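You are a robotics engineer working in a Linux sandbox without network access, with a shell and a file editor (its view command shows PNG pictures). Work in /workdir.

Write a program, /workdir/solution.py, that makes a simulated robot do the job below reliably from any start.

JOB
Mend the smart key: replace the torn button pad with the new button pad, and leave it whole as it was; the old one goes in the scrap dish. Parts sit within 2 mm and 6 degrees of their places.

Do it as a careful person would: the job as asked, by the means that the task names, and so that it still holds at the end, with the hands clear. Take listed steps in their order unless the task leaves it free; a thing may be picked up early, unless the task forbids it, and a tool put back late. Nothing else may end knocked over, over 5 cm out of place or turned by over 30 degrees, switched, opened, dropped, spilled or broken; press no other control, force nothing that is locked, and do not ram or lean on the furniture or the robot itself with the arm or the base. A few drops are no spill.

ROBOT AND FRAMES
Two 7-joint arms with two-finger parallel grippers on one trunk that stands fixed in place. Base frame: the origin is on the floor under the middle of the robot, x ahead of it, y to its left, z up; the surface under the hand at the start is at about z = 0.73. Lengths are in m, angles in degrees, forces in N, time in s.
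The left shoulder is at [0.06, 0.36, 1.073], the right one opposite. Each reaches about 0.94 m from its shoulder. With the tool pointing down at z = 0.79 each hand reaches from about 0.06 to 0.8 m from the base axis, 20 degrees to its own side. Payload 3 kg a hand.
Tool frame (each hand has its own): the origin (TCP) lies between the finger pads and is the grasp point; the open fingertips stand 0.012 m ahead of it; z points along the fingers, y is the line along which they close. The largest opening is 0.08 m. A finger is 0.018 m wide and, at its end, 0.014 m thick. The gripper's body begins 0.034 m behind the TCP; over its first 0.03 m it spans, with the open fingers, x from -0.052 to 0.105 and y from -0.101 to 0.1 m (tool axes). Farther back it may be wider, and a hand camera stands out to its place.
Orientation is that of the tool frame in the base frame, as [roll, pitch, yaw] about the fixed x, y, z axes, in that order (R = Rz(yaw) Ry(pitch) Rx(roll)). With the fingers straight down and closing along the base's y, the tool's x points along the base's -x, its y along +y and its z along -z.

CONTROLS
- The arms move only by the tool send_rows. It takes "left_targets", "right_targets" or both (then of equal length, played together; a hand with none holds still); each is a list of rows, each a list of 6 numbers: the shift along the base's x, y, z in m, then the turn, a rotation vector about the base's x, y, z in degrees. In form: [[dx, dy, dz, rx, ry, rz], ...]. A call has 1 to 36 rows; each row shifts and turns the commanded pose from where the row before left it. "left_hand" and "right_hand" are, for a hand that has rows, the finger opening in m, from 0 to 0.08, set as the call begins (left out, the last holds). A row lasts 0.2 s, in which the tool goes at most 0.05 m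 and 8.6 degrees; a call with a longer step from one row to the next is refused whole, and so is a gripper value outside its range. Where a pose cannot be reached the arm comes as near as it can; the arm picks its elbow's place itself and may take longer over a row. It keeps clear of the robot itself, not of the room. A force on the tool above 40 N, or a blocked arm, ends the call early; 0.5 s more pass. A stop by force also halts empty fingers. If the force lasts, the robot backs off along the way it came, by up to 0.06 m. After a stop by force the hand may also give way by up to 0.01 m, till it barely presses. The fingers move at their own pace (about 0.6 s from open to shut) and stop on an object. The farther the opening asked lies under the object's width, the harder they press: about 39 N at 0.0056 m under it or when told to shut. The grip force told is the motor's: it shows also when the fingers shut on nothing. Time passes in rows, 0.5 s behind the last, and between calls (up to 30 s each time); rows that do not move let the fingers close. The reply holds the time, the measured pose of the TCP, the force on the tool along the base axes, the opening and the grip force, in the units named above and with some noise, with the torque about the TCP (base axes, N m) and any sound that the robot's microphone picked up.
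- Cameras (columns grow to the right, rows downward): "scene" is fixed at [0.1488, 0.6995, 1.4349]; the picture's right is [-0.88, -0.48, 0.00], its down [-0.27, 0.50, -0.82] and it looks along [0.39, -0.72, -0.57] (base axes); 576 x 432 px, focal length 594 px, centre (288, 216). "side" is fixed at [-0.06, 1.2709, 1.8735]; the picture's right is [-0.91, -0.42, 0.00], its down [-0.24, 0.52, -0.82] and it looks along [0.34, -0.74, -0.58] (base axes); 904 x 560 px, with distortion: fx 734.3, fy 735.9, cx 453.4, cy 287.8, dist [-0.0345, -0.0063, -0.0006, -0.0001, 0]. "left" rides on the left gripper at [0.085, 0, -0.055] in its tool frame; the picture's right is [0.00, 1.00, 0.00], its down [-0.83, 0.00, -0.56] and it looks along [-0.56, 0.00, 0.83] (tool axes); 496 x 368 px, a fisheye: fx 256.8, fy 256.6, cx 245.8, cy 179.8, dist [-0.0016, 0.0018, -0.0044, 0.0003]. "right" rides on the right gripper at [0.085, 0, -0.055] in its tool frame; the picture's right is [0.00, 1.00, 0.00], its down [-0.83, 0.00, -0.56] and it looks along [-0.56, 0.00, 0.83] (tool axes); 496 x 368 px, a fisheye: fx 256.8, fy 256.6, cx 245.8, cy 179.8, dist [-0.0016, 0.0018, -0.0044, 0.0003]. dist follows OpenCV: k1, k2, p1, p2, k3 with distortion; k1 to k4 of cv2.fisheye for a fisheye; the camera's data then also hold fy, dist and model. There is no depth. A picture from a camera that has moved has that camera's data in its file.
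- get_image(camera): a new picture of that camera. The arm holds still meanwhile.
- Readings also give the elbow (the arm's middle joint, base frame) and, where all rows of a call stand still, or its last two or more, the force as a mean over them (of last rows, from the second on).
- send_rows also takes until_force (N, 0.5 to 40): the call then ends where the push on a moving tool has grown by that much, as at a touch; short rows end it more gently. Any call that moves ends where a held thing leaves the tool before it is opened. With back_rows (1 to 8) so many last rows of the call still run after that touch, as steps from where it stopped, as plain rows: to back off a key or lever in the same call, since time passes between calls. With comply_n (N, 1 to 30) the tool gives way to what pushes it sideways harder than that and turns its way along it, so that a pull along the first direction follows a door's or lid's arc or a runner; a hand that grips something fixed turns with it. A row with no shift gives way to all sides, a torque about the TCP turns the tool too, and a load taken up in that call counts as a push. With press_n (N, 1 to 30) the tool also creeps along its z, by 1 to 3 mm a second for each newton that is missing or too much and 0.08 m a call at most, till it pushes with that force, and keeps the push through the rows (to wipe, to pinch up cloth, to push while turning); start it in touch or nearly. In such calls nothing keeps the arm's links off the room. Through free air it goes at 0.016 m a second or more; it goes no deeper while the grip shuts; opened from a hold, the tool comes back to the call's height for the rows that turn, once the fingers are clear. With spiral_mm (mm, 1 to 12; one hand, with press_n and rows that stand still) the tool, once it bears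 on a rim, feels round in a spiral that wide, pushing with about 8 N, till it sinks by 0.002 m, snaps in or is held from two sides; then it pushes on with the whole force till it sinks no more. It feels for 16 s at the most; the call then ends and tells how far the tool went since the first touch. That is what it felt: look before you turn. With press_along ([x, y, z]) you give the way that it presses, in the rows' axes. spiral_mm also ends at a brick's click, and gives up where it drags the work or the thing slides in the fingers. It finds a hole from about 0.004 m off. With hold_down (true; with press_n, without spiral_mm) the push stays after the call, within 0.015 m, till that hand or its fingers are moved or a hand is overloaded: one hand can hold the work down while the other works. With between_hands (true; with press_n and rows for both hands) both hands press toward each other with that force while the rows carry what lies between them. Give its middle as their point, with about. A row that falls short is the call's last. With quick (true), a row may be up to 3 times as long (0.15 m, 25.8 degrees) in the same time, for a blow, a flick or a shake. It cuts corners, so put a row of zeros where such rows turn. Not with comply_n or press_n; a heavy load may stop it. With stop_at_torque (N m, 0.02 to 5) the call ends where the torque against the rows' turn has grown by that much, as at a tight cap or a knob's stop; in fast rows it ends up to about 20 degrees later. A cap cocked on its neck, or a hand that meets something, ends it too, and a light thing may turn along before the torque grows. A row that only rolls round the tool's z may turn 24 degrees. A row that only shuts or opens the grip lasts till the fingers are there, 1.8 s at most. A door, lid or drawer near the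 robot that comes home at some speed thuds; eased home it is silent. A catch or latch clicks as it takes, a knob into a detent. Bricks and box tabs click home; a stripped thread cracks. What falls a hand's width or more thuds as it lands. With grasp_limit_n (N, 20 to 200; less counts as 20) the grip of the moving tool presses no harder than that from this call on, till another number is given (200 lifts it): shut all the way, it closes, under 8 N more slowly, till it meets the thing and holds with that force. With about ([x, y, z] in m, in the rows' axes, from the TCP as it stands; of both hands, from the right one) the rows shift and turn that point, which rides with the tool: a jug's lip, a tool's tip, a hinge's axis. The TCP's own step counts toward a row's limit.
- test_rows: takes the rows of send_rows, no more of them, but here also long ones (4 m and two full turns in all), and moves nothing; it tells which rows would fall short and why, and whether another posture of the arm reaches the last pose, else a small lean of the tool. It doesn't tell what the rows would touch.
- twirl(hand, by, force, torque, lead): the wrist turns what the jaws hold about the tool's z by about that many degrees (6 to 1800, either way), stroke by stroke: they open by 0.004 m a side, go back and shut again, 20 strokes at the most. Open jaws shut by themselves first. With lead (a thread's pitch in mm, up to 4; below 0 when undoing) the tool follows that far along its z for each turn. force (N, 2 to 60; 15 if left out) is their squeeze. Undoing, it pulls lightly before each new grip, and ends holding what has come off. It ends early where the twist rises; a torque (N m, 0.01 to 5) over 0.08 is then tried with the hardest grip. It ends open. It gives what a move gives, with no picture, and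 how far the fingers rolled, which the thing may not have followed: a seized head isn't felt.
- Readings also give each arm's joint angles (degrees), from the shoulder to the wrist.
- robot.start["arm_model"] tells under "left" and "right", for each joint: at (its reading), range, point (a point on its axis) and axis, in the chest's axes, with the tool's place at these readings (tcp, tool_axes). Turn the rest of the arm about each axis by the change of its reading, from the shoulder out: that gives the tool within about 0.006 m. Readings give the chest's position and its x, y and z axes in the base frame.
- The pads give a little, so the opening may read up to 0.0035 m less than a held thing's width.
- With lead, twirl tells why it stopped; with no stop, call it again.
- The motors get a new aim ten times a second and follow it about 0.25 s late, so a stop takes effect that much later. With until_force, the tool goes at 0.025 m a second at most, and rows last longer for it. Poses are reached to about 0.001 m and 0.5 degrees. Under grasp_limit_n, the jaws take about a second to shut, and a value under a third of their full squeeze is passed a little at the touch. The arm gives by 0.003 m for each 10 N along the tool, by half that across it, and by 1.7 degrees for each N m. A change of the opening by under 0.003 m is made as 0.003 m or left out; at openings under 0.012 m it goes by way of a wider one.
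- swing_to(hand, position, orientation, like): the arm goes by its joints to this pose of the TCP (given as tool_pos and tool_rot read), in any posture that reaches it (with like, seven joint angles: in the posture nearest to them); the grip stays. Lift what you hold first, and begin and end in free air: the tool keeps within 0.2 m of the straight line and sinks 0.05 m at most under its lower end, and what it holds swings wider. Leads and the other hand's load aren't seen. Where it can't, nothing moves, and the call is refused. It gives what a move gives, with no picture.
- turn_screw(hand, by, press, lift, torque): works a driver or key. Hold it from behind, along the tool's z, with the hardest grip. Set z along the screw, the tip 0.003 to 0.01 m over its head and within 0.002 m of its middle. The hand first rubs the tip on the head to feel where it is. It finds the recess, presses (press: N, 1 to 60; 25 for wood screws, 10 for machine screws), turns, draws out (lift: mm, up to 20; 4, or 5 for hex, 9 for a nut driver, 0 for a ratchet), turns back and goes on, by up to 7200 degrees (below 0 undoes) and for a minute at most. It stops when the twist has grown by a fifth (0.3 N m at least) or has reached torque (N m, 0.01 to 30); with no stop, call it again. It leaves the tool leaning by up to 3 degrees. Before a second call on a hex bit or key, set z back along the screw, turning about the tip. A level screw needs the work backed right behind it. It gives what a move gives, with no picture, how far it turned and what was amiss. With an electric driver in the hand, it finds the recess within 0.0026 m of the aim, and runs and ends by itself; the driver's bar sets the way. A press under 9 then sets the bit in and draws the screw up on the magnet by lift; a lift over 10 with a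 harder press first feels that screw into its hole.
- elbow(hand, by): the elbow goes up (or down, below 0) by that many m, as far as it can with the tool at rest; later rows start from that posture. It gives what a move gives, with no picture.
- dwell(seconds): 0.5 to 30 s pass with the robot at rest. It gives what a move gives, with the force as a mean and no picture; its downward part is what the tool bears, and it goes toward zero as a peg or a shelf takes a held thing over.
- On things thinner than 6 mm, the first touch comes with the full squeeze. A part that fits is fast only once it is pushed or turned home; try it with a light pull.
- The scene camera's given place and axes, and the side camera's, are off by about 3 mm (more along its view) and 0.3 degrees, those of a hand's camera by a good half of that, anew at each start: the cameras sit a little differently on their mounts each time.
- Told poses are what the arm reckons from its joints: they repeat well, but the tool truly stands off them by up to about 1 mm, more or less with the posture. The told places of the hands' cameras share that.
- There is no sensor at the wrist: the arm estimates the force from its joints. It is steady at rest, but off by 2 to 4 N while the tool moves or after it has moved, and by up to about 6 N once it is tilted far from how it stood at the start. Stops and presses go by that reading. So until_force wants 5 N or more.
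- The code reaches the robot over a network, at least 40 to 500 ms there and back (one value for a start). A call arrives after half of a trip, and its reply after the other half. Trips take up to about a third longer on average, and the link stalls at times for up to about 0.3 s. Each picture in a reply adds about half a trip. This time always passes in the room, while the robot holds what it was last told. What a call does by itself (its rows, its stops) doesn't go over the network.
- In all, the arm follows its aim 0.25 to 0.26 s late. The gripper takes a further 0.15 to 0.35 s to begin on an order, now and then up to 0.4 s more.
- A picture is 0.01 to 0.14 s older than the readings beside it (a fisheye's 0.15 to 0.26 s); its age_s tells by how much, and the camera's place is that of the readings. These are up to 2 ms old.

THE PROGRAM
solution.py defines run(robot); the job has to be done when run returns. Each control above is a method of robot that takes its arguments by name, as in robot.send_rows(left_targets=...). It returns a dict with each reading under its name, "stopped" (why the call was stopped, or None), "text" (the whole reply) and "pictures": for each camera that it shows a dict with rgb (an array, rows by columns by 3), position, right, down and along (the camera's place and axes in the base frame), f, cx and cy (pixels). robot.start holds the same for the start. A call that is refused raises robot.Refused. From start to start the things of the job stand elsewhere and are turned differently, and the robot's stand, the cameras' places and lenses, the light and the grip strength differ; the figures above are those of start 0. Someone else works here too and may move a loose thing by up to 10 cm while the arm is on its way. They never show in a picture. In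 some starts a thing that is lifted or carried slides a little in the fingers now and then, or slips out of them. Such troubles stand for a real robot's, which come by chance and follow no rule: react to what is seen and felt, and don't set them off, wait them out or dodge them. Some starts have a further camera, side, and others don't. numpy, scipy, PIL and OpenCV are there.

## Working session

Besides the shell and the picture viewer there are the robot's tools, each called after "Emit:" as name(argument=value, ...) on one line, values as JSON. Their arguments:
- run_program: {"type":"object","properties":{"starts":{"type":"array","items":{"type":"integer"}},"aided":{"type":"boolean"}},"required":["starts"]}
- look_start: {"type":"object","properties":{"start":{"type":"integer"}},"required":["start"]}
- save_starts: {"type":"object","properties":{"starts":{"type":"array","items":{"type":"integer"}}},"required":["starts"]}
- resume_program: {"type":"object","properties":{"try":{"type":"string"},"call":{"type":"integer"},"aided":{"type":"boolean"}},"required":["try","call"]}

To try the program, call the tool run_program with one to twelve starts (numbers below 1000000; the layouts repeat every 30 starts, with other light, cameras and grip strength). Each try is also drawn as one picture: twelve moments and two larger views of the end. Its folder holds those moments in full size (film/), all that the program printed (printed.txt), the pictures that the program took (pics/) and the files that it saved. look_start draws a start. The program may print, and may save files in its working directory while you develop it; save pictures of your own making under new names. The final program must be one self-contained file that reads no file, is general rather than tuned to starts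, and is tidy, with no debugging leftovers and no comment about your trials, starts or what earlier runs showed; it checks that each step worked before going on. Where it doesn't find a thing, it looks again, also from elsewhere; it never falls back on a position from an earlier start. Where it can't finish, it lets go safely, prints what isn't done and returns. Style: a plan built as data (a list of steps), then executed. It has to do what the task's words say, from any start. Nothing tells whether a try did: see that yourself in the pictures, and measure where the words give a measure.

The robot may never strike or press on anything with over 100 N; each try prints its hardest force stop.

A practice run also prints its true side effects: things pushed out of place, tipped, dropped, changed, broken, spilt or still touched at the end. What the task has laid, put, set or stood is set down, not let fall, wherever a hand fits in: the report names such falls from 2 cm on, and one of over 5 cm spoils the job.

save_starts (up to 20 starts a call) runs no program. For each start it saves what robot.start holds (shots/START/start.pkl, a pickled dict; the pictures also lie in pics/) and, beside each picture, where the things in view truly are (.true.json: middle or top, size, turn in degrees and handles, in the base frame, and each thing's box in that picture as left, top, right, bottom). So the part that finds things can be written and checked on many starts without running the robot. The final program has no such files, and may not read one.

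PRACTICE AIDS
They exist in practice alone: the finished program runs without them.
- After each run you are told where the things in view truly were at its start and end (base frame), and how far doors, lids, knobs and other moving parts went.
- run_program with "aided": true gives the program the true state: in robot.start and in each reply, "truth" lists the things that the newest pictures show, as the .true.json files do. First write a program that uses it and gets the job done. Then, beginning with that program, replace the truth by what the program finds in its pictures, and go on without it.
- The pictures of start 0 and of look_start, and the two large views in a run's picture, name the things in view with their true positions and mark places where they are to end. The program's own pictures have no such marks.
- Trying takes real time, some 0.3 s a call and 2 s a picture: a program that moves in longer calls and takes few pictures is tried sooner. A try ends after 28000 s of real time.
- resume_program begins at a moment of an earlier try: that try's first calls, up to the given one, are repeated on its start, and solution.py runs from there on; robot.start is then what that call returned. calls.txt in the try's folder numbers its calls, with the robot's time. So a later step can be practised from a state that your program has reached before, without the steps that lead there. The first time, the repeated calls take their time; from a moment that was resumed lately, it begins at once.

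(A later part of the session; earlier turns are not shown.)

```bash
cd /workdir && sed -n 520,1130p solution.py
```

```text
    return level(pose) @ turn(z=wrap(heading(pose), 90) - heading(pose))


class Job:
    def __init__(self, robot):
        readings = dict(robot.start, sounds="")
        self.work, self.aide = (Arm(robot, side, readings) for side in ("right", "left"))
        self.overview = []
        self.places = {}  # where each thing was last seen or put
        self.view = None  # the last close look
        self.table = TABLE
        self.shell = None  # the middle of its rim
        self.seats = {name: part.seat for name, part in PARTS.items()}
        self.spot = None  # where the part that is being handled can be laid down
        self.held = None  # the Part in the working hand
        self.hold = None  # its pose in the tool frame
        self.width = None  # the finger gap on it

    @property
    def clear(self):
        """The height at which the empty hand passes over the key."""
        return self.table + KEY_TOP + TIP + 12

    @property
    def latched(self):
        """Whether the cover's catches hold, going by the last of their sounds."""
        sounds = self.work.readings["sounds"]
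        return sounds.rfind("snap") >= sounds.rfind("pop")

    def home(self, name):
        return self.shell @ shift(z=self.seats[name])

    # looking

    def stand_by(self, arm):
        arm.travel(shift(400, 520 * arm.sign, 1020) @ turn(z=-45 * arm.sign) @ DOWN, opening=80)

    def look_out(self, x, y):
        self.work.travel(shift(x, y, 1020) @ DOWN, opening=80)
        return self.work.look()

    def look_over(self, pose, ahead=AHEADS[0], height=35):
        goal = level(pose) @ shift(ahead, 0, height) @ DOWN
        goal[2, 3] = max(goal[2, 3], self.clear - 8)
        self.work.travel(self.work.reachable(goal), self.clear, opening=60)
        self.work.send([STILL])
        self.view = self.work.look()
        return self.view

    def measure(self, shape, guess):
        """Look at a thing from close by."""
        if shape is DISH:
            return detect(self.look_over(squared(guess), 0, 70), DISH, guess, (12, 12), STANDING, 15)
        view, stances = self.look_over(guess), (shape, *shape.others)
        found = detect(view, shape, guess, (12, 12), LYING, 15)
        if found.support < SURE and shape.name in PARTS:
            found = best_of(detect(view, each, guess, (12, 12), LYING, 15) for each in stances)
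        if 0.3 < found.support < SURE and shape.name in PARTS:
            leaning = best_of(detect_leaning(view, each, found.pose) for each in stances[:2])
            found = leaning if leaning.support > found.support + 0.05 else found
        return found

    def search(self, shape, last):
        """Likely poses of a thing that is not where it was, from one viewpoint after another."""
        around = [squared(level(pose, self.table)) for pose in (last, self.places["key"])]
        near = ((self.look_over(centre @ turn(z=z), 0, 160), centre, 150)
                for z in (0, -90 * self.work.sign) for centre in around)
        far = ((self.look_out(x, y), around[1], 300) for x, y in LOOKOUTS)
        for view, centre, half in chain(near, far):
            fits = []
            for each in (shape, *shape.others):
                planes = [centre @ shift(z=each.size[2] + z) for z in (1, 13, 25)]
                rough = best_of((found for plane in planes
                                 for found in candidates(view, each, plane, (half, half), count=4)
                                 if self.may_be(view, found)), 6)
                fits += [refine(view, found, (5, 5, 6, 3, 3, 5)) for found in rough]
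                if best_of(fits).support < SURE and shape.name in PARTS and each.stance != "on edge":
                    fits += [detect_leaning(view, each, found.pose) for found in rough[:2]]
            found = best_of(each for each in fits if self.may_be(view, each))
            if found.support > SEEN - 0.1:
                swing = heading(found.pose) - heading(last)
                yield found.pose @ turn(z=wrap(swing, shape.period) - swing)

    def may_be(self, view, found):
        """Rules out what floats or is sunk, and the open shell, which has the cover's outline."""
        if found.shape is COVER:
            face, _ = view.flatten(found.pose, (30, 12), 2)
            if np.median(face[..., 1]) > 0.4 * np.percentile(view.rgb[..., 1], 98):
                return False
        return 0 < found.pose[2, 3] - self.table < KEY_TOP + 25

    def sight(self, shape):
        """Find a thing where it was or elsewhere, and fit it from right over it."""
        last = self.places[shape.name]
        for guess in chain([last], self.search(shape, last)):
            for _ in range(3):
                found = self.measure(shape, guess)
                if found.support < SEEN or not self.may_be(self.view, found):
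                    break
                if norm(found.pose[:3, 3] - guess[:3, 3]) < 10:
                    self.places[shape.name] = found.pose
                    return found
                guess = found.pose
        raise Trouble(f"the {shape.name} is nowhere to be seen")

    def locate(self, shape):
        return self.sight(shape).pose

    def find_room(self, name):
        """Choose a bare place on the mat for a part and the fingers beside it."""
        step, half, mat = 2, 150, level(self.shell, self.table + 2)
        cells = (np.add(PARTS[name].shape.size[:2], (26, 62)) // (2 * step) * 2 + 1).astype(int)
        for x, y in LOOKOUTS:
            flat, shown = self.look_out(x, y).flatten(mat, (step * half, step * half), step)
            red, blue = (shade - np.median(shade[half - 40:half + 40, half - 40:half + 40])
                         for shade in chroma(cv2.GaussianBlur(flat, (0, 0), 1.5)))
            bare = cv2.medianBlur(np.uint8(shown & (blue > 0) & (np.abs(blue - red - MAT_HUE) < 0.12)), 5)
            rows, columns = np.nonzero(cv2.erode(bare, np.ones(cells[::-1], np.uint8), borderValue=0))
            points = step * np.c_[columns - half, rows - half, 0 * rows]
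            out = norm(apply(mat, points)[:, :2] - self.work.shoulder, axis=1)
            if np.any(out < REACH):
                self.spot = mat @ shift(*points[np.argmin(out + 0.3 * np.abs(points[:, 0]))])
                return
        raise Trouble(f"there is no room on the mat for the {name}")

    def follow_shell(self, view, shape):
        """The shell has a little play in its holder: see where it stands now."""
        found = fit(view, shape.edges, self.shell, (0.8, 0.8, 0.4, 0.2, 0.2, 1))
        if found.support > SURE:
            self.shell = level(found.pose, self.shell[2, 3])
        return found.support > SEEN

    def is_seated(self, name):
        """Whether a part lies in its seat, going by the best of up to three looks."""
        part, fits = PARTS[name], []
        for ahead in AHEADS:
            view = self.look_over(self.shell, ahead)
            if part.in_hand is not COVER:
                self.follow_shell(view, SHELL)
            fits.append(detect(view, part.shape, self.home(name), (10, 10), LYING, 10))
            found = best_of(fits)
            off = as_six(inv(self.home(name)) @ found.pose)
            if found.support > SEEN:
                self.places[part.shape.name] = found.pose
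                if norm(off[:2]) < 1.8 and abs(off[2]) < part.play + 0.3 and norm(off[3:]) < 3.5:
                    return True
        return False

    def under_carrier(self):
        """What shows through the carrier's window: the chip of the "board", the "mat", or neither.

        Where green shows around the carrier, the board is not square under it, so it is neither.
        """
        carrier = self.locate(CARRIER)
        window, plate = (np.median(self.view.flatten(carrier @ shift(x), half, 0.5)[0], axis=(0, 1))
                         for x, half in ((19, (6, 6)), (33, (2, 10))))
        red, blue = np.subtract(chroma(window), chroma(plate))
        around, _ = self.view.flatten(carrier, (50, 28), 1)
        if 0.22 < window[1] / plate[1] < 0.8 and blue - red < 0.6 and tinted(around, BOARD.tint).sum() < 40:
            return "board" if blue - red < 0.2 and carrier[2, 3] > self.table + 3.3 else "mat"
        return None

    def check_hold(self):
        """See how the part lies in the fingers now; tells whether it has slid."""
        shape, view = self.held.in_hand, self.work.look()
        expected = view.tool @ self.hold
        firm = detect(view, shape, expected, (8, 2), (2, 0.5, 0.2, 0.3, 0.4, 1), 0)
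        planes = [expected @ shift(z=z) @ turn(y=y)
                  for y, z in product((0, -12, 12), (0, -3, -6)) if -z < self.held.bite[1]]
        loose = best_of(detect(view, shape, plane, (12, 2), (4, 1, 3, 1, 6, 1.5), 0) for plane in planes)
        slid = as_six(inv(expected) @ loose.pose)
        sank = abs(slid[2]) > 1.2 or abs(slid[4]) > 1.8
        found = loose if sank and loose.support > firm.support else firm
        if found.support < SEEN - 0.1:
            raise Trouble(f"the {self.held.shape.name} cannot be made out in the fingers")
        self.hold = inv(view.tool) @ found.pose
        return norm(found.pose[:3, 3] - expected[:3, 3]) > 1

    # handling

    def is_held_square(self):
        off = as_six(DOWN @ self.hold)
        return abs(off[0]) < 6 and norm(off[3:]) < 6

    def is_gripping(self):
        return self.held is not None and abs(self.work.gap - self.width) < 3

    def check_grip(self):
        if not self.is_gripping():
            raise Trouble(f"the {self.held.shape.name} has left the fingers")

    def close_on(self, part, pose, width):
        arm = self.work
        arm.grip(0, part.squeeze)
        if not -4.5 < arm.gap - width < 2.5:
            raise Trouble(f"the fingers have not caught the {part.shape.name}")
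        self.held, self.width, self.hold = part, arm.gap, inv(arm.pose) @ pose
        self.hold[1, 3] = 0

    def grasps(self, part, pose):
        """Ways to take a part, best first: a frame on its top, and its width in that frame."""
        length, width, _ = part.shape.size
        to_shell = apply(inv(pose), self.shell[:3, 3])[:2]
        for x in (to_shell[0] if 2 < norm(to_shell) < 15 else 0, 0.3 * length, -0.3 * length):
            yield pose @ shift(x), width
        if length < 78:
            yield pose @ turn(z=90 * np.sign(wrap(45 - heading(pose)))), length

    def pick(self, name):
        self.find_room(name)
        found = self.sight(PARTS[name].shape)
        part, pose, arm = replace(PARTS[name], shape=found.shape), found.pose, self.work
        stray = tilt(pose) > 5 or part.shape.stance == "on edge"
        for grasp, width in self.grasps(part, pose):
            roll = stray * np.degrees(np.arcsin(grasp[2, 1]))
            lean = np.clip(roll, -LEAN, LEAN)
            on_top = level(grasp) @ turn(x=lean) @ shift(z=TIP) @ DOWN
            above, drop = on_top @ shift(z=-3), np.radians(abs(roll - lean)) * width / 2
            least, most = np.add(part.bite, (drop, drop + 2 * stray))
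            if grasp[2, 3] > self.shell[2, 3] + 2.2:
                most = np.clip(grasp[2, 3] - self.shell[2, 3], least + 0.6, most)
            opening = width + part.slack + 3 * stray
            arm.travel(shift(z=self.clear - above[2, 3]) @ above, self.clear, opening=opening)
            if not arm.feel(above, force=8, pace=5) and arm.pose[2, 3] < above[2, 3] + 1.5:
                arm.settle(above, within=0.5)
                arm.feel(on_top @ shift(z=most))
            if (inv(on_top) @ arm.pose)[2, 3] > least:
                self.close_on(part, pose, width)
                return
        raise Trouble(f"the fingers do not get down beside the {name}")

    def fetch(self, name):
        """Take a part square and face up in the fingers, righting it on the mat first if need be."""
        for _ in range(5):
            self.pick(name)
            if self.held.shape.stance == "on edge":
                self.set_down(self.spot @ turn(x=LEAN))
            elif not self.is_held_square():
                self.set_down(self.spot)
            elif self.held.shape.stance == "face down":
                self.turn_over()
            else:
                return
        raise Trouble(f"the {name} cannot be taken square")

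    def turn_over(self):
        """Pass the held pad to the other hand, which takes it by its ends and lays it on the mat."""
        work, aide, part = self.work, self.aide, self.held
        length, _, thickness = part.shape.size
        work.travel(MEETING @ DOWN, pace=20)
        work.move(MEETING @ turn(x=90 * aide.sign) @ DOWN)
        self.check_grip()
        face = work.pose @ self.hold @ turn(x=180) @ shift(z=thickness)
        taking = face @ turn(z=-90 * aide.sign) @ shift(z=TIP - 6) @ DOWN
        laying = shift(*self.spot[:3, 3]) @ shift(z=TIP) @ DOWN
        try:
            aide.move(taking @ shift(z=-60), opening=length + 14)
            aide.settle(taking, within=0.6)
            aide.grip(0, part.squeeze)
            if abs(aide.gap - length) > 5:
                raise Trouble(f"the {aide.side} hand has not caught the {part.shape.name}")
            self.held, self.places[part.shape.name] = None, self.spot @ shift(z=thickness)
            work.grip(work.gap + 10)
            work.move(work.pose @ shift(z=-60))
            self.stand_by(work)
            aide.move(shift(z=120) @ laying, pace=20)
            aide.move(shift(z=15) @ laying, pace=15)
            aide.feel(shift(z=-3) @ laying)
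        finally:
            aide.grip(length + 8)
            aide.move(aide.pose @ shift(z=-60))
            self.stand_by(aide)

    def route(self, start, goal):
        """Poses that lead a part lengthwise out to the mat, across, and lengthwise in to its goal.

        That keeps it in the open, and it does not roll over an edge if it slips.
        """
        (x0, y0, _), (x1, y1, _) = (apply(inv(self.shell), pose[:3, 3]) for pose in (start, goal))
        corners = (max(x0, LANE), y0), (max(x1, LANE), y1), (x1, y1)
        return [self.shell @ shift(*corner) @ inv(level(start)) @ start for corner in corners]

    def carry(self, goal):
        """Take the held part to a pose, just high enough to pass over the shell."""
        part, arm = self.held, self.work
        hand = goal @ inv(self.hold)
        distance = norm((hand - arm.pose)[:2, 3])
        hanging = max(TIP, *(tool[2, 3] - apply(tool @ self.hold, part.shape.corners)[:, 2].min()
                             for tool in (arm.pose, hand)))
        over = self.shell[2, 3] + part.entry + 4 + hanging if distance > 8 else 0
        arm.rise(over, pace=5)
        for pose in self.route(arm.pose @ self.hold, goal) if distance > 40 else ():
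            self.check_grip()
            corner = arm.reachable(pose @ inv(self.hold))
            if norm((corner - arm.pose)[:2, 3]) > 10:
                arm.travel(shift(z=max(over, arm.pose[2, 3]) - corner[2, 3]) @ corner, pace=15)
        arm.travel(hand, over, pace=15)
        self.check_grip()

    def release(self):
        self.places[self.held.shape.name], self.held = self.work.pose @ self.hold, None
        self.work.grip(self.work.gap + 5)
        self.work.rise(self.clear)

    def resting(self, spot):
        """The pose in which the held part meets a surface, with the hand leaning little."""
        upright = DOWN @ self.hold
        lean = as_six(inv(level(upright)) @ upright)[3:]
        pose = spot @ turn(*unit(lean) * max(norm(lean) - LEAN, 0))
        return shift(z=spot[2, 3] - apply(pose, self.held.shape.corners)[:, 2].min()) @ pose

    def set_down(self, spot):
        """Lower the held part until it rests on the surface at a spot, and let go."""
        shape, goal = self.held.shape, self.resting(spot)
        self.carry(shift(z=22) @ goal)
        if not self.work.feel(shift(z=5) @ goal @ inv(self.hold), force=8, pace=3):
            self.work.feel(shift(z=-8) @ goal @ inv(self.hold))
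        self.release()
        self.places[shape.name] = level(self.places[shape.name], spot[2, 3] + shape.size[2])

    def insert(self, name):
        """Lower the held part into its seat, trying round about where it catches."""
        part, arm, home = PARTS[name], self.work, self.home(name)
        self.carry(shift(z=part.entry + 6) @ home)
        self.check_hold()
        nudges = list(NUDGES)
        while nudges and self.is_held_square():
            goal = home @ shift(*nudges.pop(0)) @ inv(self.hold)
            arm.settle(shift(z=part.entry + 1.2) @ goal, pace=3)
            arm.feel(shift(z=-2) @ goal)
            self.check_grip()
            if (arm.pose @ self.hold)[2, 3] - home[2, 3] < part.play:
                return
            arm.move(shift(z=2) @ arm.pose)
            if self.check_hold():
                nudges.insert(0, (0, 0))
        raise Trouble(f"the {name} does not go into its seat")

    def pinch_pose(self, back=0):
        """The helping hand on the loop, leaning away from the working hand, or so far drawn back."""
        pinch = self.home("key") @ shift(58.5, 0, -6) @ turn(y=35) @ turn(z=180) @ DOWN
        return shift(z=0.4 * back) @ pinch @ shift(z=-back)

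    def pinch_loop(self):
        aide = self.aide
        aide.travel(self.pinch_pose(120), opening=36)
        aide.take_posture(PINCHING)
        aide.settle(self.pinch_pose() @ shift(z=-12), within=0.6)
        aide.feel(self.pinch_pose(), force=8, pace=2)
        aide.settle(self.pinch_pose(), within=0.4)
        aide.grip(0)
        if not 22 < aide.gap < 28:
            raise Trouble("the fingers have not caught the loop")

    def free_loop(self):
        self.aide.grip(36)
        self.aide.move(self.pinch_pose(45), pace=15)
        self.aide.move(self.pinch_pose(120))
        self.stand_by(self.aide)

    def pull_braced(self):
        """Pull the cover up while the helping hand holds the shell down and against its end peg."""
        work, aide, key = self.work, self.aide, self.home("key")
        work_idle, aide_idle, free = work.force, aide.force, False
        try:
            aide.push(key[:3, :3] @ (-9, 0, -3))
            work.grip(0)
            if not self.latched:  # a catch that yields to the squeeze is half in: let it settle
                work.grip(work.gap + 8)
            self.close_on(PARTS["cover"], key, COVER.size[1])
            work.send([(0, 0, 3)] * 4 + [STILL] * 2)
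            free = not self.latched and work_idle[2] - work.force[2] < 5
        finally:
            aide.relax(aide_idle)
            if self.held and not free:
                work.relax(work_idle)
                self.release()
            aide.settle(self.pinch_pose(), within=0.8, pace=2)
        if not free:
            raise Trouble("the cover does not come off")

    def recover(self):
        """Get back to an empty hand that is clear of the work."""
        if self.is_gripping():
            try:
                self.set_down(self.spot)
            except Trouble:
                if self.is_gripping():
                    self.work.feel(level(self.work.pose @ DOWN, self.table + TIP) @ DOWN, pace=3)
                    self.release()
        if self.held:
            shape, self.held = self.held.shape, None
            self.places[shape.name] = level(self.work.pose @ self.hold, self.table + shape.size[2])
        if "key" in self.places:
            self.work.grip(self.work.gap + 5)
            self.work.rise(self.clear)

    # the steps of the plan

    def find_key(self):
        """Look down on the table till two pictures agree on a key, then make sure from close by."""
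        self.work.calibrate()
        self.stand_by(self.aide)
        self.overview, plane = [self.look_out(*LOOKOUTS[0])], shift(500, 0, TABLE + KEY_TOP)
        for x, y in LOOKOUTS[1:]:
            view = self.look_out(x, y)
            found = best_of(detect(view, KEY, rough.pose, (8, 8), (3, 3, 0.5, 0.3, 0.3, 3), 4)
                            for other in self.overview
                            for rough in candidates(other, KEY, plane, (220, 250), count=6))
            self.overview.append(view)
            if found.support > SURE:
                self.table = found.pose[2, 3] - KEY_TOP
                facing = found.pose[1, 0] * self.work.sign > 0
                self.places["key"] = level(found.pose) @ turn(z=180 * facing)
                found = self.measure(KEY, self.places["key"])
                if found.support > SURE:
                    self.places["key"] = level(found.pose)
                    return
        raise Trouble("the key is nowhere to be seen")

    def find_loop(self):
        """See which end of the key has the loop; the hand on that side will hold it."""
        key, lead = self.places["key"], 0
        from_side = (self.look_over(key @ turn(z=90 * self.work.sign), ahead, 50) for ahead in (40, 10, 55))
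        for view in chain(self.overview, from_side):
            seen = fit(view, KEY.edges, key, (1, 1, 0.5, 0.2, 0.2, 1)).pose
            front, back = (fit(view, LOOP, seen @ turn(z=z), np.full(6, 0.3)).support for z in (0, 180))
            lead += front - back
            if abs(lead) > 0.5:
                break
        else:
            raise Trouble("the key's loop cannot be made out")
        self.places["key"] = key @ turn(z=180 * (lead < 0))
        if self.places["key"][1, 0] * self.aide.sign < 0:
            self.aide.calibrate()
            self.stand_by(self.work)
            self.work, self.aide = self.aide, self.work

    def find_things(self):
        plane = level(self.places["key"], self.table + 20)
        for view in chain(self.overview, (self.look_out(x, y) for x, y in LOOKOUTS)):
            for shape in (NEW_PAD, DISH):
                if shape.name not in self.places:
                    found = detect(view, shape, plane, (200, 280), (5, 5, 2, 0.5, 0.5, 5))
                    if found.support > SEEN:
                        self.places[shape.name] = level(found.pose)
            if {NEW_PAD.name, DISH.name} <= set(self.places):
                return
        raise Trouble("the new pad or the scrap dish is nowhere to be seen")

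    def measure_key(self):
        key = level(self.locate(KEY))
        self.table, self.shell = key[2, 3] - KEY_TOP, key @ shift(z=-self.seats["key"])
        self.places.update({name: self.home(name) for name in ("carrier", "board", "torn pad")})

    def pull_cover(self):
        """Grip the cover toward the loop, but within the gaps in the shell's sides, and pull."""
        self.places["cover"] = self.home("cover")
        if not self.latched:
            return
        self.find_room("cover")
        if not self.is_seated("key"):
            self.seat("key")
        self.shell = level(self.places["key"], self.shell[2, 3])
        grasp = self.home("cover") @ shift(8.5, 0, 4.5) @ turn(y=-27) @ DOWN
        self.work.travel(shift(z=140) @ grasp, opening=COVER.size[1] + PARTS["cover"].slack)
        self.work.take_posture(PULLING)
        self.work.move(shift(z=35) @ grasp)
        self.work.settle(grasp, within=0.4)
        try:
            self.pinch_loop()
            self.pull_braced()
        finally:
            self.free_loop()
        self.check_grip()

    def gauge(self, name, *followers):
        """Note how high a part stands in its seat, as the measure for those that will follow it."""
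        above = (self.locate(PARTS[name].shape) - self.home(name))[2, 3]
        if abs(above) < 2.5:
            self.seats.update({each: PARTS[each].seat + above for each in followers})

    def lay_aside(self, name):
        if not self.held:
            self.pick(name)
        self.set_down(self.spot)
        lying = self.locate(PARTS[name].shape)
        if tilt(lying) > 5 or norm((lying - self.spot)[:2, 3]) > 20:
            raise Trouble(f"the {name} does not lie flat in its place")

    def lay_stack_aside(self):
        """Take out the carrier and the board: together while they are, else one after the other."""
        if self.under_carrier() == "board":
            self.lay_aside("stack")
        if not self.is_stacked() and self.locate(BOARD)[2, 3] > self.table + 15:
            self.lay_aside("board")

    def is_stacked(self):
        """Whether the board lies square under the carrier; if in doubt, the carrier is moved off."""
        for _ in range(3):
            under = self.under_carrier()
            if under:
                return under == "board"
            self.lay_aside("carrier")
        raise Trouble("what lies under the carrier cannot be made out")

    def is_scrapped(self, name):
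        found = self.sight(PARTS[name].shape)
        corners = apply(inv(self.places[DISH.name]) @ found.pose, found.shape.corners)
        return corners[:, 2].mean() < -6 and np.all(np.abs(corners[:, :2]) < np.divide(DISH.size[:2], 2))

    def scrap(self, name):
        dish = self.locate(DISH)
        if self.is_scrapped(name):
            return
        self.fetch(name)
        floor = squared(dish) @ shift(z=4 - DISH.size[2])
        self.carry(shift(z=30) @ self.resting(floor))
        found = detect(self.work.look(), DISH, dish, (6, 6), (2, 2, 0.5, 0.3, 0.3, 2), 4)
        if found.support < SEEN - 0.1:
            raise Trouble("the scrap dish has been moved")
        self.check_hold()
        self.set_down(floor)
        if not self.is_scrapped(name):
            raise Trouble(f"the {name} does not lie in the dish")

    def check_empty(self):
        views = (self.look_over(self.shell, ahead) for ahead in AHEADS)
        if not any(self.follow_shell(view, EMPTY_SHELL) for view in views):
            raise Trouble("the empty shell cannot be made out")

    def seat(self, name):
        self.fetch(name)
        self.insert(name)
        self.release()
        if not self.is_seated(name):
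            raise Trouble(f"the {name} is not in its seat")

    def seat_stack(self):
        """Seat the board and the carrier: together while they are, else one after the other."""
        stacked = self.is_stacked()
        if not stacked and not self.is_seated("board"):
            self.seat("board")
        self.seat("stack" if stacked else "carrier")
        if self.under_carrier() != "board":
            raise Trouble("the board is not under the carrier")

    def press_cover(self):
        """Press the cover with shut fingers until it has snapped home."""
        arm, on_top = self.work, self.home("cover") @ shift(z=TIP) @ DOWN
        if not self.latched:
            arm.travel(shift(z=6) @ on_top, self.clear, opening=0)
            idle = arm.force
            arm.feel(shift(z=-3) @ on_top)
            while not self.latched and arm.force[2] - idle[2] < 30 and arm.pose[2, 3] > on_top[2, 3] - 4:
                arm.push((0, 0, -1.5))
            arm.relax(idle)
        if not self.latched:
            self.seat("cover")
            raise Trouble("the cover has not snapped home")
        top = self.locate(KEY)
        if top[2, 3] > self.home("cover")[2, 3] + 1.5 or tilt(top) > 2:
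            raise Trouble("the cover does not lie flat on the shell")

    def withdraw(self):
        if "key" in self.places:
            self.work.rise(self.clear + 150, pace=35)


PLAN = [
    ("find the key", Job.find_key),
    ("find the key's loop", Job.find_loop),
    ("find the new pad and the scrap dish", Job.find_things),
    ("measure the key from close by", Job.measure_key),
    ("pull the cover off", Job.pull_cover),
    ("lay the cover on the mat", Job.lay_aside, "cover"),
    ("see how the cell's carrier sits", Job.gauge, "carrier", "carrier", "stack"),
    ("lay the board and the carrier with its cell on the mat", Job.lay_stack_aside),
    ("see how the torn pad sits", Job.gauge, "torn pad", "new pad"),
    ("put the torn pad in the scrap dish", Job.scrap, "torn pad"),
    ("see that the shell is empty", Job.check_empty),
    ("seat the new pad", Job.seat, "new pad"),
    ("seat the board and the carrier", Job.seat_stack),
    ("seat the cover", Job.seat, "cover"),
    ("press the cover home", Job.press_cover),
    ("take the hand away", Job.withdraw),
]


def carry_out(job, title, step, *arguments):
    """Try a step until it has worked, tidying up after each failure; tells whether it has."""
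    for _ in range(TRIES):
        try:
            step(job, *arguments)
            return True
        except Trouble as trouble:
            print(f"{title}: {trouble}")
        with suppress(Trouble):
            job.recover()
    return False


def run(robot):
    job = Job(robot)
    for index, step in enumerate(PLAN):
        if not carry_out(job, *step):
            with suppress(Trouble):
                job.withdraw()
            print("Not done:", "; ".join(title for title, *_ in PLAN[index:]))
            return
    print("The key is mended.")
```

Emit:
run_program(starts=[82,83,84,85,86,87,88,89,90,91,92,93])

```text
start 82: the program ran to its end; ended at 546 s after 306 calls; force stops 0; side effects: none; picture: runs/062_start82/film.png
truly, at the start (base frame, m): new button pad middle [0.323, -0.102, 0.747], turned -114.0 degrees; smart key cover middle [0.465, -0.06, 0.763], turned -90.0 degrees; scrap top [0.597, -0.081, 0.734], turned -109.0 degrees; polishing cloth middle [0.507, 0.303, 0.755], its own corners [[0.464, 0.278, 0.748], [0.518, 0.205, 0.733], [0.56, 0.302, 0.733], [0.444, 0.416, 0.733]], 22% lying open; smart key shell middle [0.465, -0.053, 0.757], turned -90.0 degrees; smart key leaflet middle [0.793, 0.077, 0.863], turned -90.0 degrees; scrap dish middle [0.597, -0.081, 0.74], turned -109.0 degrees; pad rest middle [0.323, -0.102, 0.738], turned -114.0 degrees
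truly, at the end (base frame, m): new button pad middle [0.466, -0.061, 0.755], turned -90.0 degrees; smart key cover middle [0.466, -0.061, 0.763], turned -90.0 degrees; torn button pad middle [0.597, -0.081, 0.737], turned 161.0 degrees; scrap top [0.597, -0.08, 0.734], turned -109.0 degrees; smart key shell middle [0.466, -0.054, 0.757], turned -90.0 degrees; scrap dish middle [0.597, -0.08, 0.74], turned -109.0 degrees; pad rest middle [0.323, -0.102, 0.738], turned -114.0 degrees; care kit case middle [0.45, 0.595, 0.744], turned -90.0 degrees; smart key leaflet middle [0.793, 0.077, 0.863], turned -90.0 degrees; polishing cloth middle [0.507, 0.303, 0.755], its own corners [[0.464, 0.278, 0.748], [0.518, 0.205, 0.733], [0.56, 0.302, 0.733], [0.444, 0.416, 0.733]], 22% lying open; open plastic bag middle [0.8, -0.245, 0.789]
put the torn pad in the scrap dish: stopped in row 8 (right hand): the held thing left the tool; the commanded pose is now the measured one
The key is mended.

start 83: the program ran to its end; ended at 626 s after 387 calls; force stops 2, the hardest at 40 N; side effects: none; picture: runs/062_start83/film.png
truly, at the start (base frame, m): new button pad middle [0.433, -0.01, 0.747], turned -60.0 degrees; smart key cover middle [0.515, -0.01, 0.763], turned -90.0 degrees; scrap top [0.654, -0.002, 0.734], turned -105.0 degrees; polishing cloth middle [0.557, 0.353, 0.755], its own corners [[0.514, 0.328, 0.748], [0.568, 0.255, 0.733], [0.61, 0.352, 0.733], [0.494, 0.466, 0.733]], 22% lying open; smart key shell middle [0.515, -0.003, 0.757], turned -90.0 degrees; pad rest middle [0.433, -0.01, 0.738], turned -60.0 degrees; scrap dish middle [0.654, -0.002, 0.74], turned -105.0 degrees; smart key leaflet middle [0.861, 0.124, 0.863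], turned -89.0 degrees
truly, at the end (base frame, m): new button pad middle [0.515, -0.01, 0.755], turned -90.0 degrees; smart key cover middle [0.515, -0.01, 0.763], turned -90.0 degrees; torn button pad middle [0.653, -0.002, 0.737], turned 165.0 degrees; scrap top [0.655, -0.002, 0.734], turned -105.0 degrees; smart key shell middle [0.515, -0.003, 0.757], turned -90.0 degrees; pad rest middle [0.433, -0.01, 0.738], turned -60.0 degrees; scrap dish middle [0.655, -0.002, 0.74], turned -105.0 degrees; care kit case middle [0.5, 0.645, 0.744], turned -90.0 degrees; polishing cloth middle [0.557, 0.353, 0.755], its own corners [[0.514, 0.328, 0.748], [0.568, 0.255, 0.733], [0.61, 0.352, 0.733], [0.494, 0.466, 0.733]], 22% lying open; smart key leaflet middle [0.861, 0.124, 0.863], turned -89.0 degrees; open plastic bag middle [0.85, -0.195, 0.789]
pull the cover off: stopped in row 5 (left hand): the force on the tool passed its limit at 40 N (the readings are from after the stop); the commanded pose is now the measured one
pull the cover off: the cover does not come off
pull the cover off: stopped in row 5 (left hand): the force on the tool passed its limit at 40 N (the readings are from after the stop); the commanded pose is now the measured one
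The key is mended.

start 84: the program ran to its end; ended at 556 s after 306 calls; force stops 1, the hardest at 43 N; side effects: none; picture: runs/062_start84/film.png
truly, at the start (base frame, m): new button pad middle [0.503, -0.146, 0.747], turned -88.0 degrees; smart key cover middle [0.565, -0.11, 0.763], turned -90.0 degrees; scrap top [0.66, -0.11, 0.734], turned -115.0 degrees; polishing cloth middle [0.607, 0.253, 0.755], its own corners [[0.564, 0.228, 0.748], [0.618, 0.155, 0.733], [0.66, 0.252, 0.733], [0.544, 0.366, 0.733]], 22% lying open; smart key shell middle [0.565, -0.103, 0.757], turned -90.0 degrees; pad rest middle [0.503, -0.146, 0.738], turned -88.0 degrees; scrap dish middle [0.66, -0.11, 0.74], turned -115.0 degrees
truly, at the end (base frame, m): new button pad middle [0.565, -0.11, 0.755], turned -89.0 degrees; smart key cover middle [0.565, -0.11, 0.763], turned -89.0 degrees; torn button pad middle [0.659, -0.11, 0.737], turned 155.0 degrees; scrap top [0.66, -0.109, 0.734], turned -115.0 degrees; smart key shell middle [0.565, -0.104, 0.757], turned -89.0 degrees; scrap dish middle [0.66, -0.109, 0.74], turned -115.0 degrees; pad rest middle [0.504, -0.146, 0.738], turned -88.0 degrees; care kit case middle [0.55, 0.545, 0.744], turned -90.0 degrees; polishing cloth middle [0.607, 0.253, 0.755], its own corners [[0.564, 0.228, 0.748], [0.618, 0.155, 0.733], [0.66, 0.252, 0.733], [0.544, 0.366, 0.733]], 22% lying open; smart key leaflet middle [0.91, 0.039, 0.863], turned -89.0 degrees; open plastic bag middle [0.9, -0.295, 0.789]
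pull the cover off: stopped in row 5 (left hand): the force on the tool passed its limit at 43 N (the readings are from after the stop); the commanded pose is now the measured one
The key is mended.

start 85: the program ran to its end; ended at 403 s after 269 calls; force stops 0; side effects: none; picture: runs/062_start85/film.png
truly, at the start (base frame, m): new button pad middle [0.42, -0.011, 0.747], turned -87.0 degrees; smart key cover middle [0.515, 0.04, 0.763], turned -90.0 degrees; scrap top [0.64, 0.031, 0.734], turned -85.0 degrees; pad rest middle [0.42, -0.011, 0.738], turned -87.0 degrees; polishing cloth middle [0.557, 0.403, 0.755], its own corners [[0.514, 0.378, 0.748], [0.568, 0.305, 0.733], [0.61, 0.402, 0.733], [0.494, 0.516, 0.733]], 22% lying open; smart key shell middle [0.515, 0.047, 0.757], turned -90.0 degrees; scrap dish middle [0.64, 0.031, 0.74], turned -85.0 degrees; smart key leaflet middle [0.847, 0.185, 0.863], turned -91.0 degrees; open plastic bag middle [0.85, -0.145, 0.789]
truly, at the end (base frame, m): new button pad middle [0.515, 0.04, 0.755], turned -90.0 degrees; smart key cover middle [0.515, 0.04, 0.763], turned -90.0 degrees; torn button pad middle [0.639, 0.03, 0.737], turned -175.0 degrees; scrap top [0.64, 0.031, 0.734], turned -85.0 degrees; smart key shell middle [0.515, 0.046, 0.757], turned -90.0 degrees; scrap dish middle [0.64, 0.031, 0.74], turned -85.0 degrees; pad rest middle [0.42, -0.011, 0.738], turned -87.0 degrees; polishing cloth middle [0.557, 0.403, 0.755], its own corners [[0.514, 0.378, 0.748], [0.568, 0.305, 0.733], [0.61, 0.402, 0.733], [0.494, 0.516, 0.733]], 22% lying open; care kit case middle [0.5, 0.695, 0.744], turned -90.0 degrees; smart key leaflet middle [0.847, 0.185, 0.863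], turned -91.0 degrees; open plastic bag middle [0.85, -0.145, 0.789]
The key is mended.

start 86: the program ran to its end; ended at 413 s after 268 calls; force stops 0; side effects: none; picture: runs/062_start86/film.png
truly, at the start (base frame, m): new button pad middle [0.497, -0.007, 0.747], turned -78.0 degrees; smart key cover middle [0.565, -0.01, 0.763], turned -90.0 degrees; scrap top [0.652, -0.001, 0.734], turned -71.0 degrees; polishing cloth middle [0.607, 0.353, 0.755], its own corners [[0.564, 0.328, 0.748], [0.618, 0.255, 0.733], [0.66, 0.351, 0.733], [0.544, 0.466, 0.733]], 22% lying open; smart key shell middle [0.565, -0.003, 0.757], turned -90.0 degrees; smart key leaflet middle [0.895, 0.155, 0.863], turned -91.0 degrees; scrap dish middle [0.652, -0.001, 0.74], turned -71.0 degrees; open plastic bag middle [0.9, -0.195, 0.789]; pad rest middle [0.497, -0.007, 0.738], turned -78.0 degrees; small plastic bag middle [0.908, -0.302, 0.744]; small plastic bag middle [0.913, -0.385, 0.744]
truly, at the end (base frame, m): new button pad middle [0.565, -0.01, 0.755], turned -90.0 degrees; smart key cover middle [0.565, -0.01, 0.763], turned -90.0 degrees; torn button pad middle [0.653, 0.0, 0.737], turned -161.0 degrees; scrap top [0.652, -0.001, 0.734], turned -71.0 degrees; smart key shell middle [0.565, -0.004, 0.757], turned -90.0 degrees; pad rest middle [0.497, -0.007, 0.738], turned -78.0 degrees; scrap dish middle [0.652, -0.001, 0.74], turned -71.0 degrees; care kit case middle [0.55, 0.645, 0.744], turned -90.0 degrees; smart key leaflet middle [0.895, 0.155, 0.863], turned -91.0 degrees; polishing cloth middle [0.607, 0.353, 0.755], its own corners [[0.564, 0.328, 0.748], [0.618, 0.255, 0.733], [0.66, 0.351, 0.733], [0.544, 0.466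, 0.733]], 22% lying open; open plastic bag middle [0.9, -0.195, 0.789]
The key is mended.

start 87: the program ran to its end; ended at 537 s after 299 calls; force stops 1, the hardest at 40 N; side effects: none; picture: runs/062_start87/film.png
truly, at the start (base frame, m): new button pad middle [0.409, 0.029, 0.747], turned -92.0 degrees; smart key cover middle [0.465, 0.04, 0.763], turned -90.0 degrees; scrap top [0.584, 0.057, 0.734], turned -148.0 degrees; smart key leaflet middle [0.797, 0.215, 0.863], turned -90.0 degrees; open plastic bag middle [0.8, -0.145, 0.789]; polishing cloth middle [0.507, 0.403, 0.755], its own corners [[0.464, 0.378, 0.748], [0.518, 0.305, 0.733], [0.56, 0.402, 0.733], [0.444, 0.516, 0.733]], 22% lying open; small plastic bag middle [0.808, -0.252, 0.744]; small plastic bag middle [0.813, -0.335, 0.744]; scrap dish middle [0.584, 0.057, 0.74], turned -148.0 degrees; smart key shell middle [0.465, 0.047, 0.757], turned -90.0 degrees; yellow screwdriver middle [0.795, -0.457, 0.75], turned 92.0 degrees; work board middle [0.938, -0.322, 0.736], turned 89.0 degrees; blue screwdriver middle [0.836, -0.455, 0.749], turned 98.0 degrees; bag of spare parts middle [1.0, -0.172, 0.772]
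truly, at the end (base frame, m): new button pad middle [0.465, 0.04, 0.755], turned -91.0 degrees; smart key cover middle [0.465, 0.04, 0.763], turned -90.0 degrees; torn button pad middle [0.583, 0.058, 0.737], turned -148.0 degrees; scrap top [0.584, 0.058, 0.734], turned -148.0 degrees; smart key shell middle [0.465, 0.046, 0.757], turned -90.0 degrees; pad rest middle [0.408, 0.029, 0.738], turned -92.0 degrees; scrap dish middle [0.584, 0.058, 0.74], turned -148.0 degrees; polishing cloth middle [0.507, 0.403, 0.755], its own corners [[0.464, 0.378, 0.748], [0.518, 0.305, 0.733], [0.56, 0.402, 0.733], [0.444, 0.516, 0.733]], 22% lying open; care kit case middle [0.45, 0.695, 0.744], turned -90.0 degrees; smart key leaflet middle [0.797, 0.215, 0.863], turned -90.0 degrees; open plastic bag middle [0.8, -0.145, 0.789]
seat the board and the carrier: stopped in row 1 (right hand): the force on the tool passed its limit at 40 N (the readings are from after the stop); the commanded pose is now the measured one
The key is mended.

start 88: the program ran to its end; ended at 598 s after 310 calls; force stops 0; side effects: none; picture: runs/062_start88/film.png
truly, at the start (base frame, m): new button pad middle [0.451, 0.016, 0.747], turned -78.0 degrees; smart key cover middle [0.565, 0.04, 0.763], turned -90.0 degrees; scrap top [0.667, 0.02, 0.734], turned -82.0 degrees; smart key shell middle [0.565, 0.047, 0.757], turned -90.0 degrees; pad rest middle [0.451, 0.016, 0.738], turned -78.0 degrees; polishing cloth middle [0.607, 0.403, 0.755], its own corners [[0.564, 0.378, 0.748], [0.618, 0.305, 0.733], [0.66, 0.402, 0.733], [0.544, 0.516, 0.733]], 22% lying open; scrap dish middle [0.667, 0.02, 0.74], turned -82.0 degrees; open plastic bag middle [0.9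, -0.145, 0.789]; small plastic bag middle [0.908, -0.251, 0.744]
truly, at the end (base frame, m): new button pad middle [0.565, 0.041, 0.755], turned -90.0 degrees; smart key cover middle [0.565, 0.041, 0.763], turned -90.0 degrees; torn button pad middle [0.666, 0.02, 0.737], turned -172.0 degrees; scrap top [0.667, 0.02, 0.734], turned -82.0 degrees; smart key shell middle [0.565, 0.047, 0.757], turned -89.0 degrees; scrap dish middle [0.667, 0.02, 0.74], turned -82.0 degrees; pad rest middle [0.451, 0.016, 0.738], turned -78.0 degrees; care kit case middle [0.55, 0.695, 0.744], turned -90.0 degrees; smart key leaflet middle [0.892, 0.15, 0.863], turned -93.0 degrees; polishing cloth middle [0.607, 0.403, 0.755], its own corners [[0.564, 0.378, 0.748], [0.618, 0.305, 0.733], [0.66, 0.402, 0.733], [0.544, 0.516, 0.733]], 22% lying open; open plastic bag middle [0.9, -0.145, 0.789]
put the torn pad in the scrap dish: stopped in row 6 (right hand): the held thing left the tool; the commanded pose is now the measured one
The key is mended.

start 89: the program ran to its end; ended at 418 s after 269 calls; force stops 0; side effects: none; picture: runs/062_start89/film.png
truly, at the start (base frame, m): new button pad middle [0.356, 0.057, 0.747], turned -83.0 degrees; smart key cover middle [0.515, 0.04, 0.763], turned -90.0 degrees; scrap top [0.593, 0.021, 0.734], turned -92.0 degrees; polishing cloth middle [0.557, 0.403, 0.755], its own corners [[0.514, 0.378, 0.748], [0.568, 0.305, 0.733], [0.61, 0.402, 0.733], [0.494, 0.516, 0.733]], 22% lying open; smart key shell middle [0.515, 0.047, 0.757], turned -90.0 degrees; pad rest middle [0.356, 0.057, 0.738], turned -83.0 degrees; open plastic bag middle [0.85, -0.145, 0.789]; scrap dish middle [0.593, 0.021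, 0.74], turned -92.0 degrees; small plastic bag middle [0.858, -0.251, 0.744]; smart key leaflet middle [0.844, 0.187, 0.863], turned -93.0 degrees; small plastic bag middle [0.863, -0.335, 0.744]
truly, at the end (base frame, m): new button pad middle [0.515, 0.04, 0.755], turned -89.0 degrees; smart key cover middle [0.514, 0.04, 0.763], turned -90.0 degrees; torn button pad middle [0.592, 0.02, 0.737], turned 178.0 degrees; scrap top [0.593, 0.021, 0.734], turned -92.0 degrees; smart key shell middle [0.514, 0.047, 0.757], turned -90.0 degrees; scrap dish middle [0.593, 0.021, 0.74], turned -92.0 degrees; pad rest middle [0.355, 0.057, 0.738], turned -83.0 degrees; polishing cloth middle [0.557, 0.403, 0.755], its own corners [[0.514, 0.378, 0.748], [0.568, 0.305, 0.733], [0.61, 0.402, 0.733], [0.494, 0.516, 0.733]], 22% lying open; care kit case middle [0.5, 0.695, 0.744], turned -90.0 degrees; smart key leaflet middle [0.844, 0.187, 0.863], turned -93.0 degrees; open plastic bag middle [0.85, -0.145, 0.789]
The key is mended.

start 90: the program ran to its end; ended at 544 s after 329 calls; force stops 0; side effects: none; picture: runs/062_start90/film.png
truly, at the start (base frame, m): new button pad middle [0.331, -0.014, 0.747], turned -62.0 degrees; smart key cover middle [0.465, -0.01, 0.763], turned -90.0 degrees; scrap top [0.607, -0.016, 0.734], turned -87.0 degrees; polishing cloth middle [0.507, 0.353, 0.755], its own corners [[0.464, 0.328, 0.748], [0.518, 0.255, 0.733], [0.56, 0.352, 0.733], [0.444, 0.466, 0.733]], 22% lying open; smart key shell middle [0.465, -0.003, 0.757], turned -90.0 degrees; open plastic bag middle [0.8, -0.195, 0.789]; small plastic bag middle [0.808, -0.302, 0.744]; small plastic bag middle [0.813, -0.385, 0.744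]; scrap dish middle [0.607, -0.016, 0.74], turned -87.0 degrees; smart key leaflet middle [0.806, 0.136, 0.863], turned -91.0 degrees; pad rest middle [0.331, -0.014, 0.738], turned -62.0 degrees; yellow screwdriver middle [0.795, -0.507, 0.75], turned 92.0 degrees; blue screwdriver middle [0.836, -0.505, 0.749], turned 98.0 degrees
truly, at the end (base frame, m): new button pad middle [0.465, -0.011, 0.755], turned -91.0 degrees; smart key cover middle [0.465, -0.011, 0.763], turned -90.0 degrees; torn button pad middle [0.606, -0.017, 0.743], turned -176.0 degrees; scrap top [0.612, -0.016, 0.734], turned -87.0 degrees; smart key shell middle [0.465, -0.004, 0.757], turned -90.0 degrees; pad rest middle [0.331, -0.014, 0.738], turned -62.0 degrees; scrap dish middle [0.612, -0.016, 0.74], turned -87.0 degrees; care kit case middle [0.45, 0.645, 0.744], turned -90.0 degrees; polishing cloth middle [0.507, 0.353, 0.755], its own corners [[0.464, 0.328, 0.748], [0.518, 0.255, 0.733], [0.56, 0.352, 0.733], [0.444, 0.466, 0.733]], 22% lying open; smart key leaflet middle [0.806, 0.136, 0.863], turned -91.0 degrees; open plastic bag middle [0.8, -0.195, 0.789]
put the torn pad in the scrap dish: stopped in row 9 (right hand): the held thing left the tool; the commanded pose is now the measured one
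The key is mended.

start 91: the program ran to its end; ended at 553 s after 299 calls; force stops 0; side effects: none; picture: runs/062_start91/film.png
truly, at the start (base frame, m): new button pad middle [0.38, 0.006, 0.747], turned -115.0 degrees; smart key cover middle [0.465, -0.01, 0.763], turned -90.0 degrees; scrap top [0.552, -0.033, 0.734], turned -82.0 degrees; polishing cloth middle [0.507, 0.353, 0.755], its own corners [[0.464, 0.328, 0.748], [0.518, 0.255, 0.733], [0.56, 0.351, 0.733], [0.444, 0.466, 0.733]], 22% lying open; smart key leaflet middle [0.793, 0.107, 0.863], turned -90.0 degrees; open plastic bag middle [0.8, -0.195, 0.789]; scrap dish middle [0.552, -0.033, 0.74], turned -82.0 degrees; smart key shell middle [0.465, -0.003, 0.757], turned -90.0 degrees; small plastic bag middle [0.808, -0.302, 0.744]; pad rest middle [0.38, 0.006, 0.738], turned -115.0 degrees
truly, at the end (base frame, m): new button pad middle [0.465, -0.011, 0.755], turned -90.0 degrees; smart key cover middle [0.465, -0.01, 0.763], turned -90.0 degrees; torn button pad middle [0.552, -0.033, 0.737], turned -172.0 degrees; scrap top [0.553, -0.033, 0.734], turned -82.0 degrees; smart key shell middle [0.465, -0.004, 0.757], turned -90.0 degrees; pad rest middle [0.38, 0.006, 0.738], turned -115.0 degrees; scrap dish middle [0.553, -0.033, 0.74], turned -82.0 degrees; care kit case middle [0.45, 0.645, 0.744], turned -90.0 degrees; polishing cloth middle [0.507, 0.353, 0.755], its own corners [[0.464, 0.328, 0.748], [0.518, 0.255, 0.733], [0.56, 0.351, 0.733], [0.444, 0.466, 0.733]], 22% lying open; smart key leaflet middle [0.793, 0.107, 0.863], turned -90.0 degrees; open plastic bag middle [0.8, -0.195, 0.789]
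put the torn pad in the scrap dish: stopped in row 3 (right hand): the held thing left the tool; the commanded pose is now the measured one
The key is mended.

start 92: the program ran to its end; ended at 507 s after 296 calls; force stops 0; side effects: none; picture: runs/062_start92/film.png
truly, at the start (base frame, m): new button pad middle [0.496, -0.033, 0.747], turned -103.0 degrees; smart key cover middle [0.615, -0.01, 0.763], turned -90.0 degrees; scrap top [0.72, -0.034, 0.734], turned -105.0 degrees; polishing cloth middle [0.657, 0.353, 0.755], its own corners [[0.614, 0.328, 0.748], [0.668, 0.255, 0.733], [0.71, 0.352, 0.733], [0.594, 0.466, 0.733]], 22% lying open; smart key shell middle [0.615, -0.003, 0.757], turned -90.0 degrees; pad rest middle [0.496, -0.033, 0.738], turned -103.0 degrees; scrap dish middle [0.72, -0.034, 0.74], turned -105.0 degrees
truly, at the end (base frame, m): new button pad middle [0.615, -0.009, 0.755], turned -90.0 degrees; smart key cover middle [0.615, -0.009, 0.763], turned -90.0 degrees; torn button pad middle [0.719, -0.033, 0.737], turned 165.0 degrees; scrap top [0.721, -0.034, 0.734], turned -105.0 degrees; smart key shell middle [0.615, -0.003, 0.757], turned -90.0 degrees; scrap dish middle [0.721, -0.034, 0.74], turned -105.0 degrees; pad rest middle [0.496, -0.033, 0.738], turned -103.0 degrees; care kit case middle [0.6, 0.645, 0.744], turned -90.0 degrees; smart key leaflet middle [0.952, 0.133, 0.863], turned -89.0 degrees; polishing cloth middle [0.657, 0.353, 0.755], its own corners [[0.614, 0.328, 0.748], [0.668, 0.255, 0.733], [0.71, 0.352, 0.733], [0.594, 0.466, 0.733]], 22% lying open; open plastic bag middle [0.95, -0.195, 0.789]
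put the torn pad in the scrap dish: stopped in row 4 (right hand): the held thing left the tool; the commanded pose is now the measured one
The key is mended.

start 93: the program ran to its end; ended at 409 s after 268 calls; force stops 0; side effects: none; picture: runs/062_start93/film.png
truly, at the start (base frame, m): new button pad middle [0.326, 0.05, 0.747], turned -119.0 degrees; smart key cover middle [0.465, 0.09, 0.763], turned -90.0 degrees; scrap top [0.592, 0.126, 0.734], turned 142.0 degrees; open plastic bag middle [0.8, -0.095, 0.789]; small plastic bag middle [0.808, -0.202, 0.744]; polishing cloth middle [0.507, 0.453, 0.755], its own corners [[0.464, 0.428, 0.748], [0.518, 0.355, 0.733], [0.56, 0.451, 0.733], [0.444, 0.566, 0.733]], 22% lying open; small plastic bag middle [0.813, -0.285, 0.744]; scrap dish middle [0.592, 0.126, 0.74], turned 142.0 degrees; smart key shell middle [0.465, 0.097, 0.757], turned -90.0 degrees; yellow screwdriver middle [0.795, -0.408, 0.75], turned 92.0 degrees; smart key leaflet middle [0.805, 0.279, 0.863], turned -91.0 degrees; work board middle [0.938, -0.272, 0.736], turned 89.0 degrees; bag of spare parts middle [1.0, -0.122, 0.772]; blue screwdriver middle [0.836, -0.405, 0.749], turned 98.0 degrees
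truly, at the end (base frame, m): new button pad middle [0.465, 0.09, 0.755], turned -90.0 degrees; smart key cover middle [0.465, 0.089, 0.763], turned -90.0 degrees; torn button pad middle [0.593, 0.126, 0.737], turned 142.0 degrees; scrap top [0.592, 0.127, 0.734], turned 142.0 degrees; smart key shell middle [0.465, 0.096, 0.757], turned -90.0 degrees; scrap dish middle [0.592, 0.127, 0.74], turned 142.0 degrees; pad rest middle [0.326, 0.05, 0.738], turned -119.0 degrees; polishing cloth middle [0.507, 0.453, 0.755], its own corners [[0.464, 0.428, 0.748], [0.518, 0.355, 0.733], [0.56, 0.451, 0.733], [0.444, 0.566, 0.733]], 22% lying open; care kit case middle [0.45, 0.745, 0.744], turned -90.0 degrees; smart key leaflet middle [0.805, 0.279, 0.863], turned -91.0 degrees; open plastic bag middle [0.8, -0.095, 0.789]
The key is mended.
```

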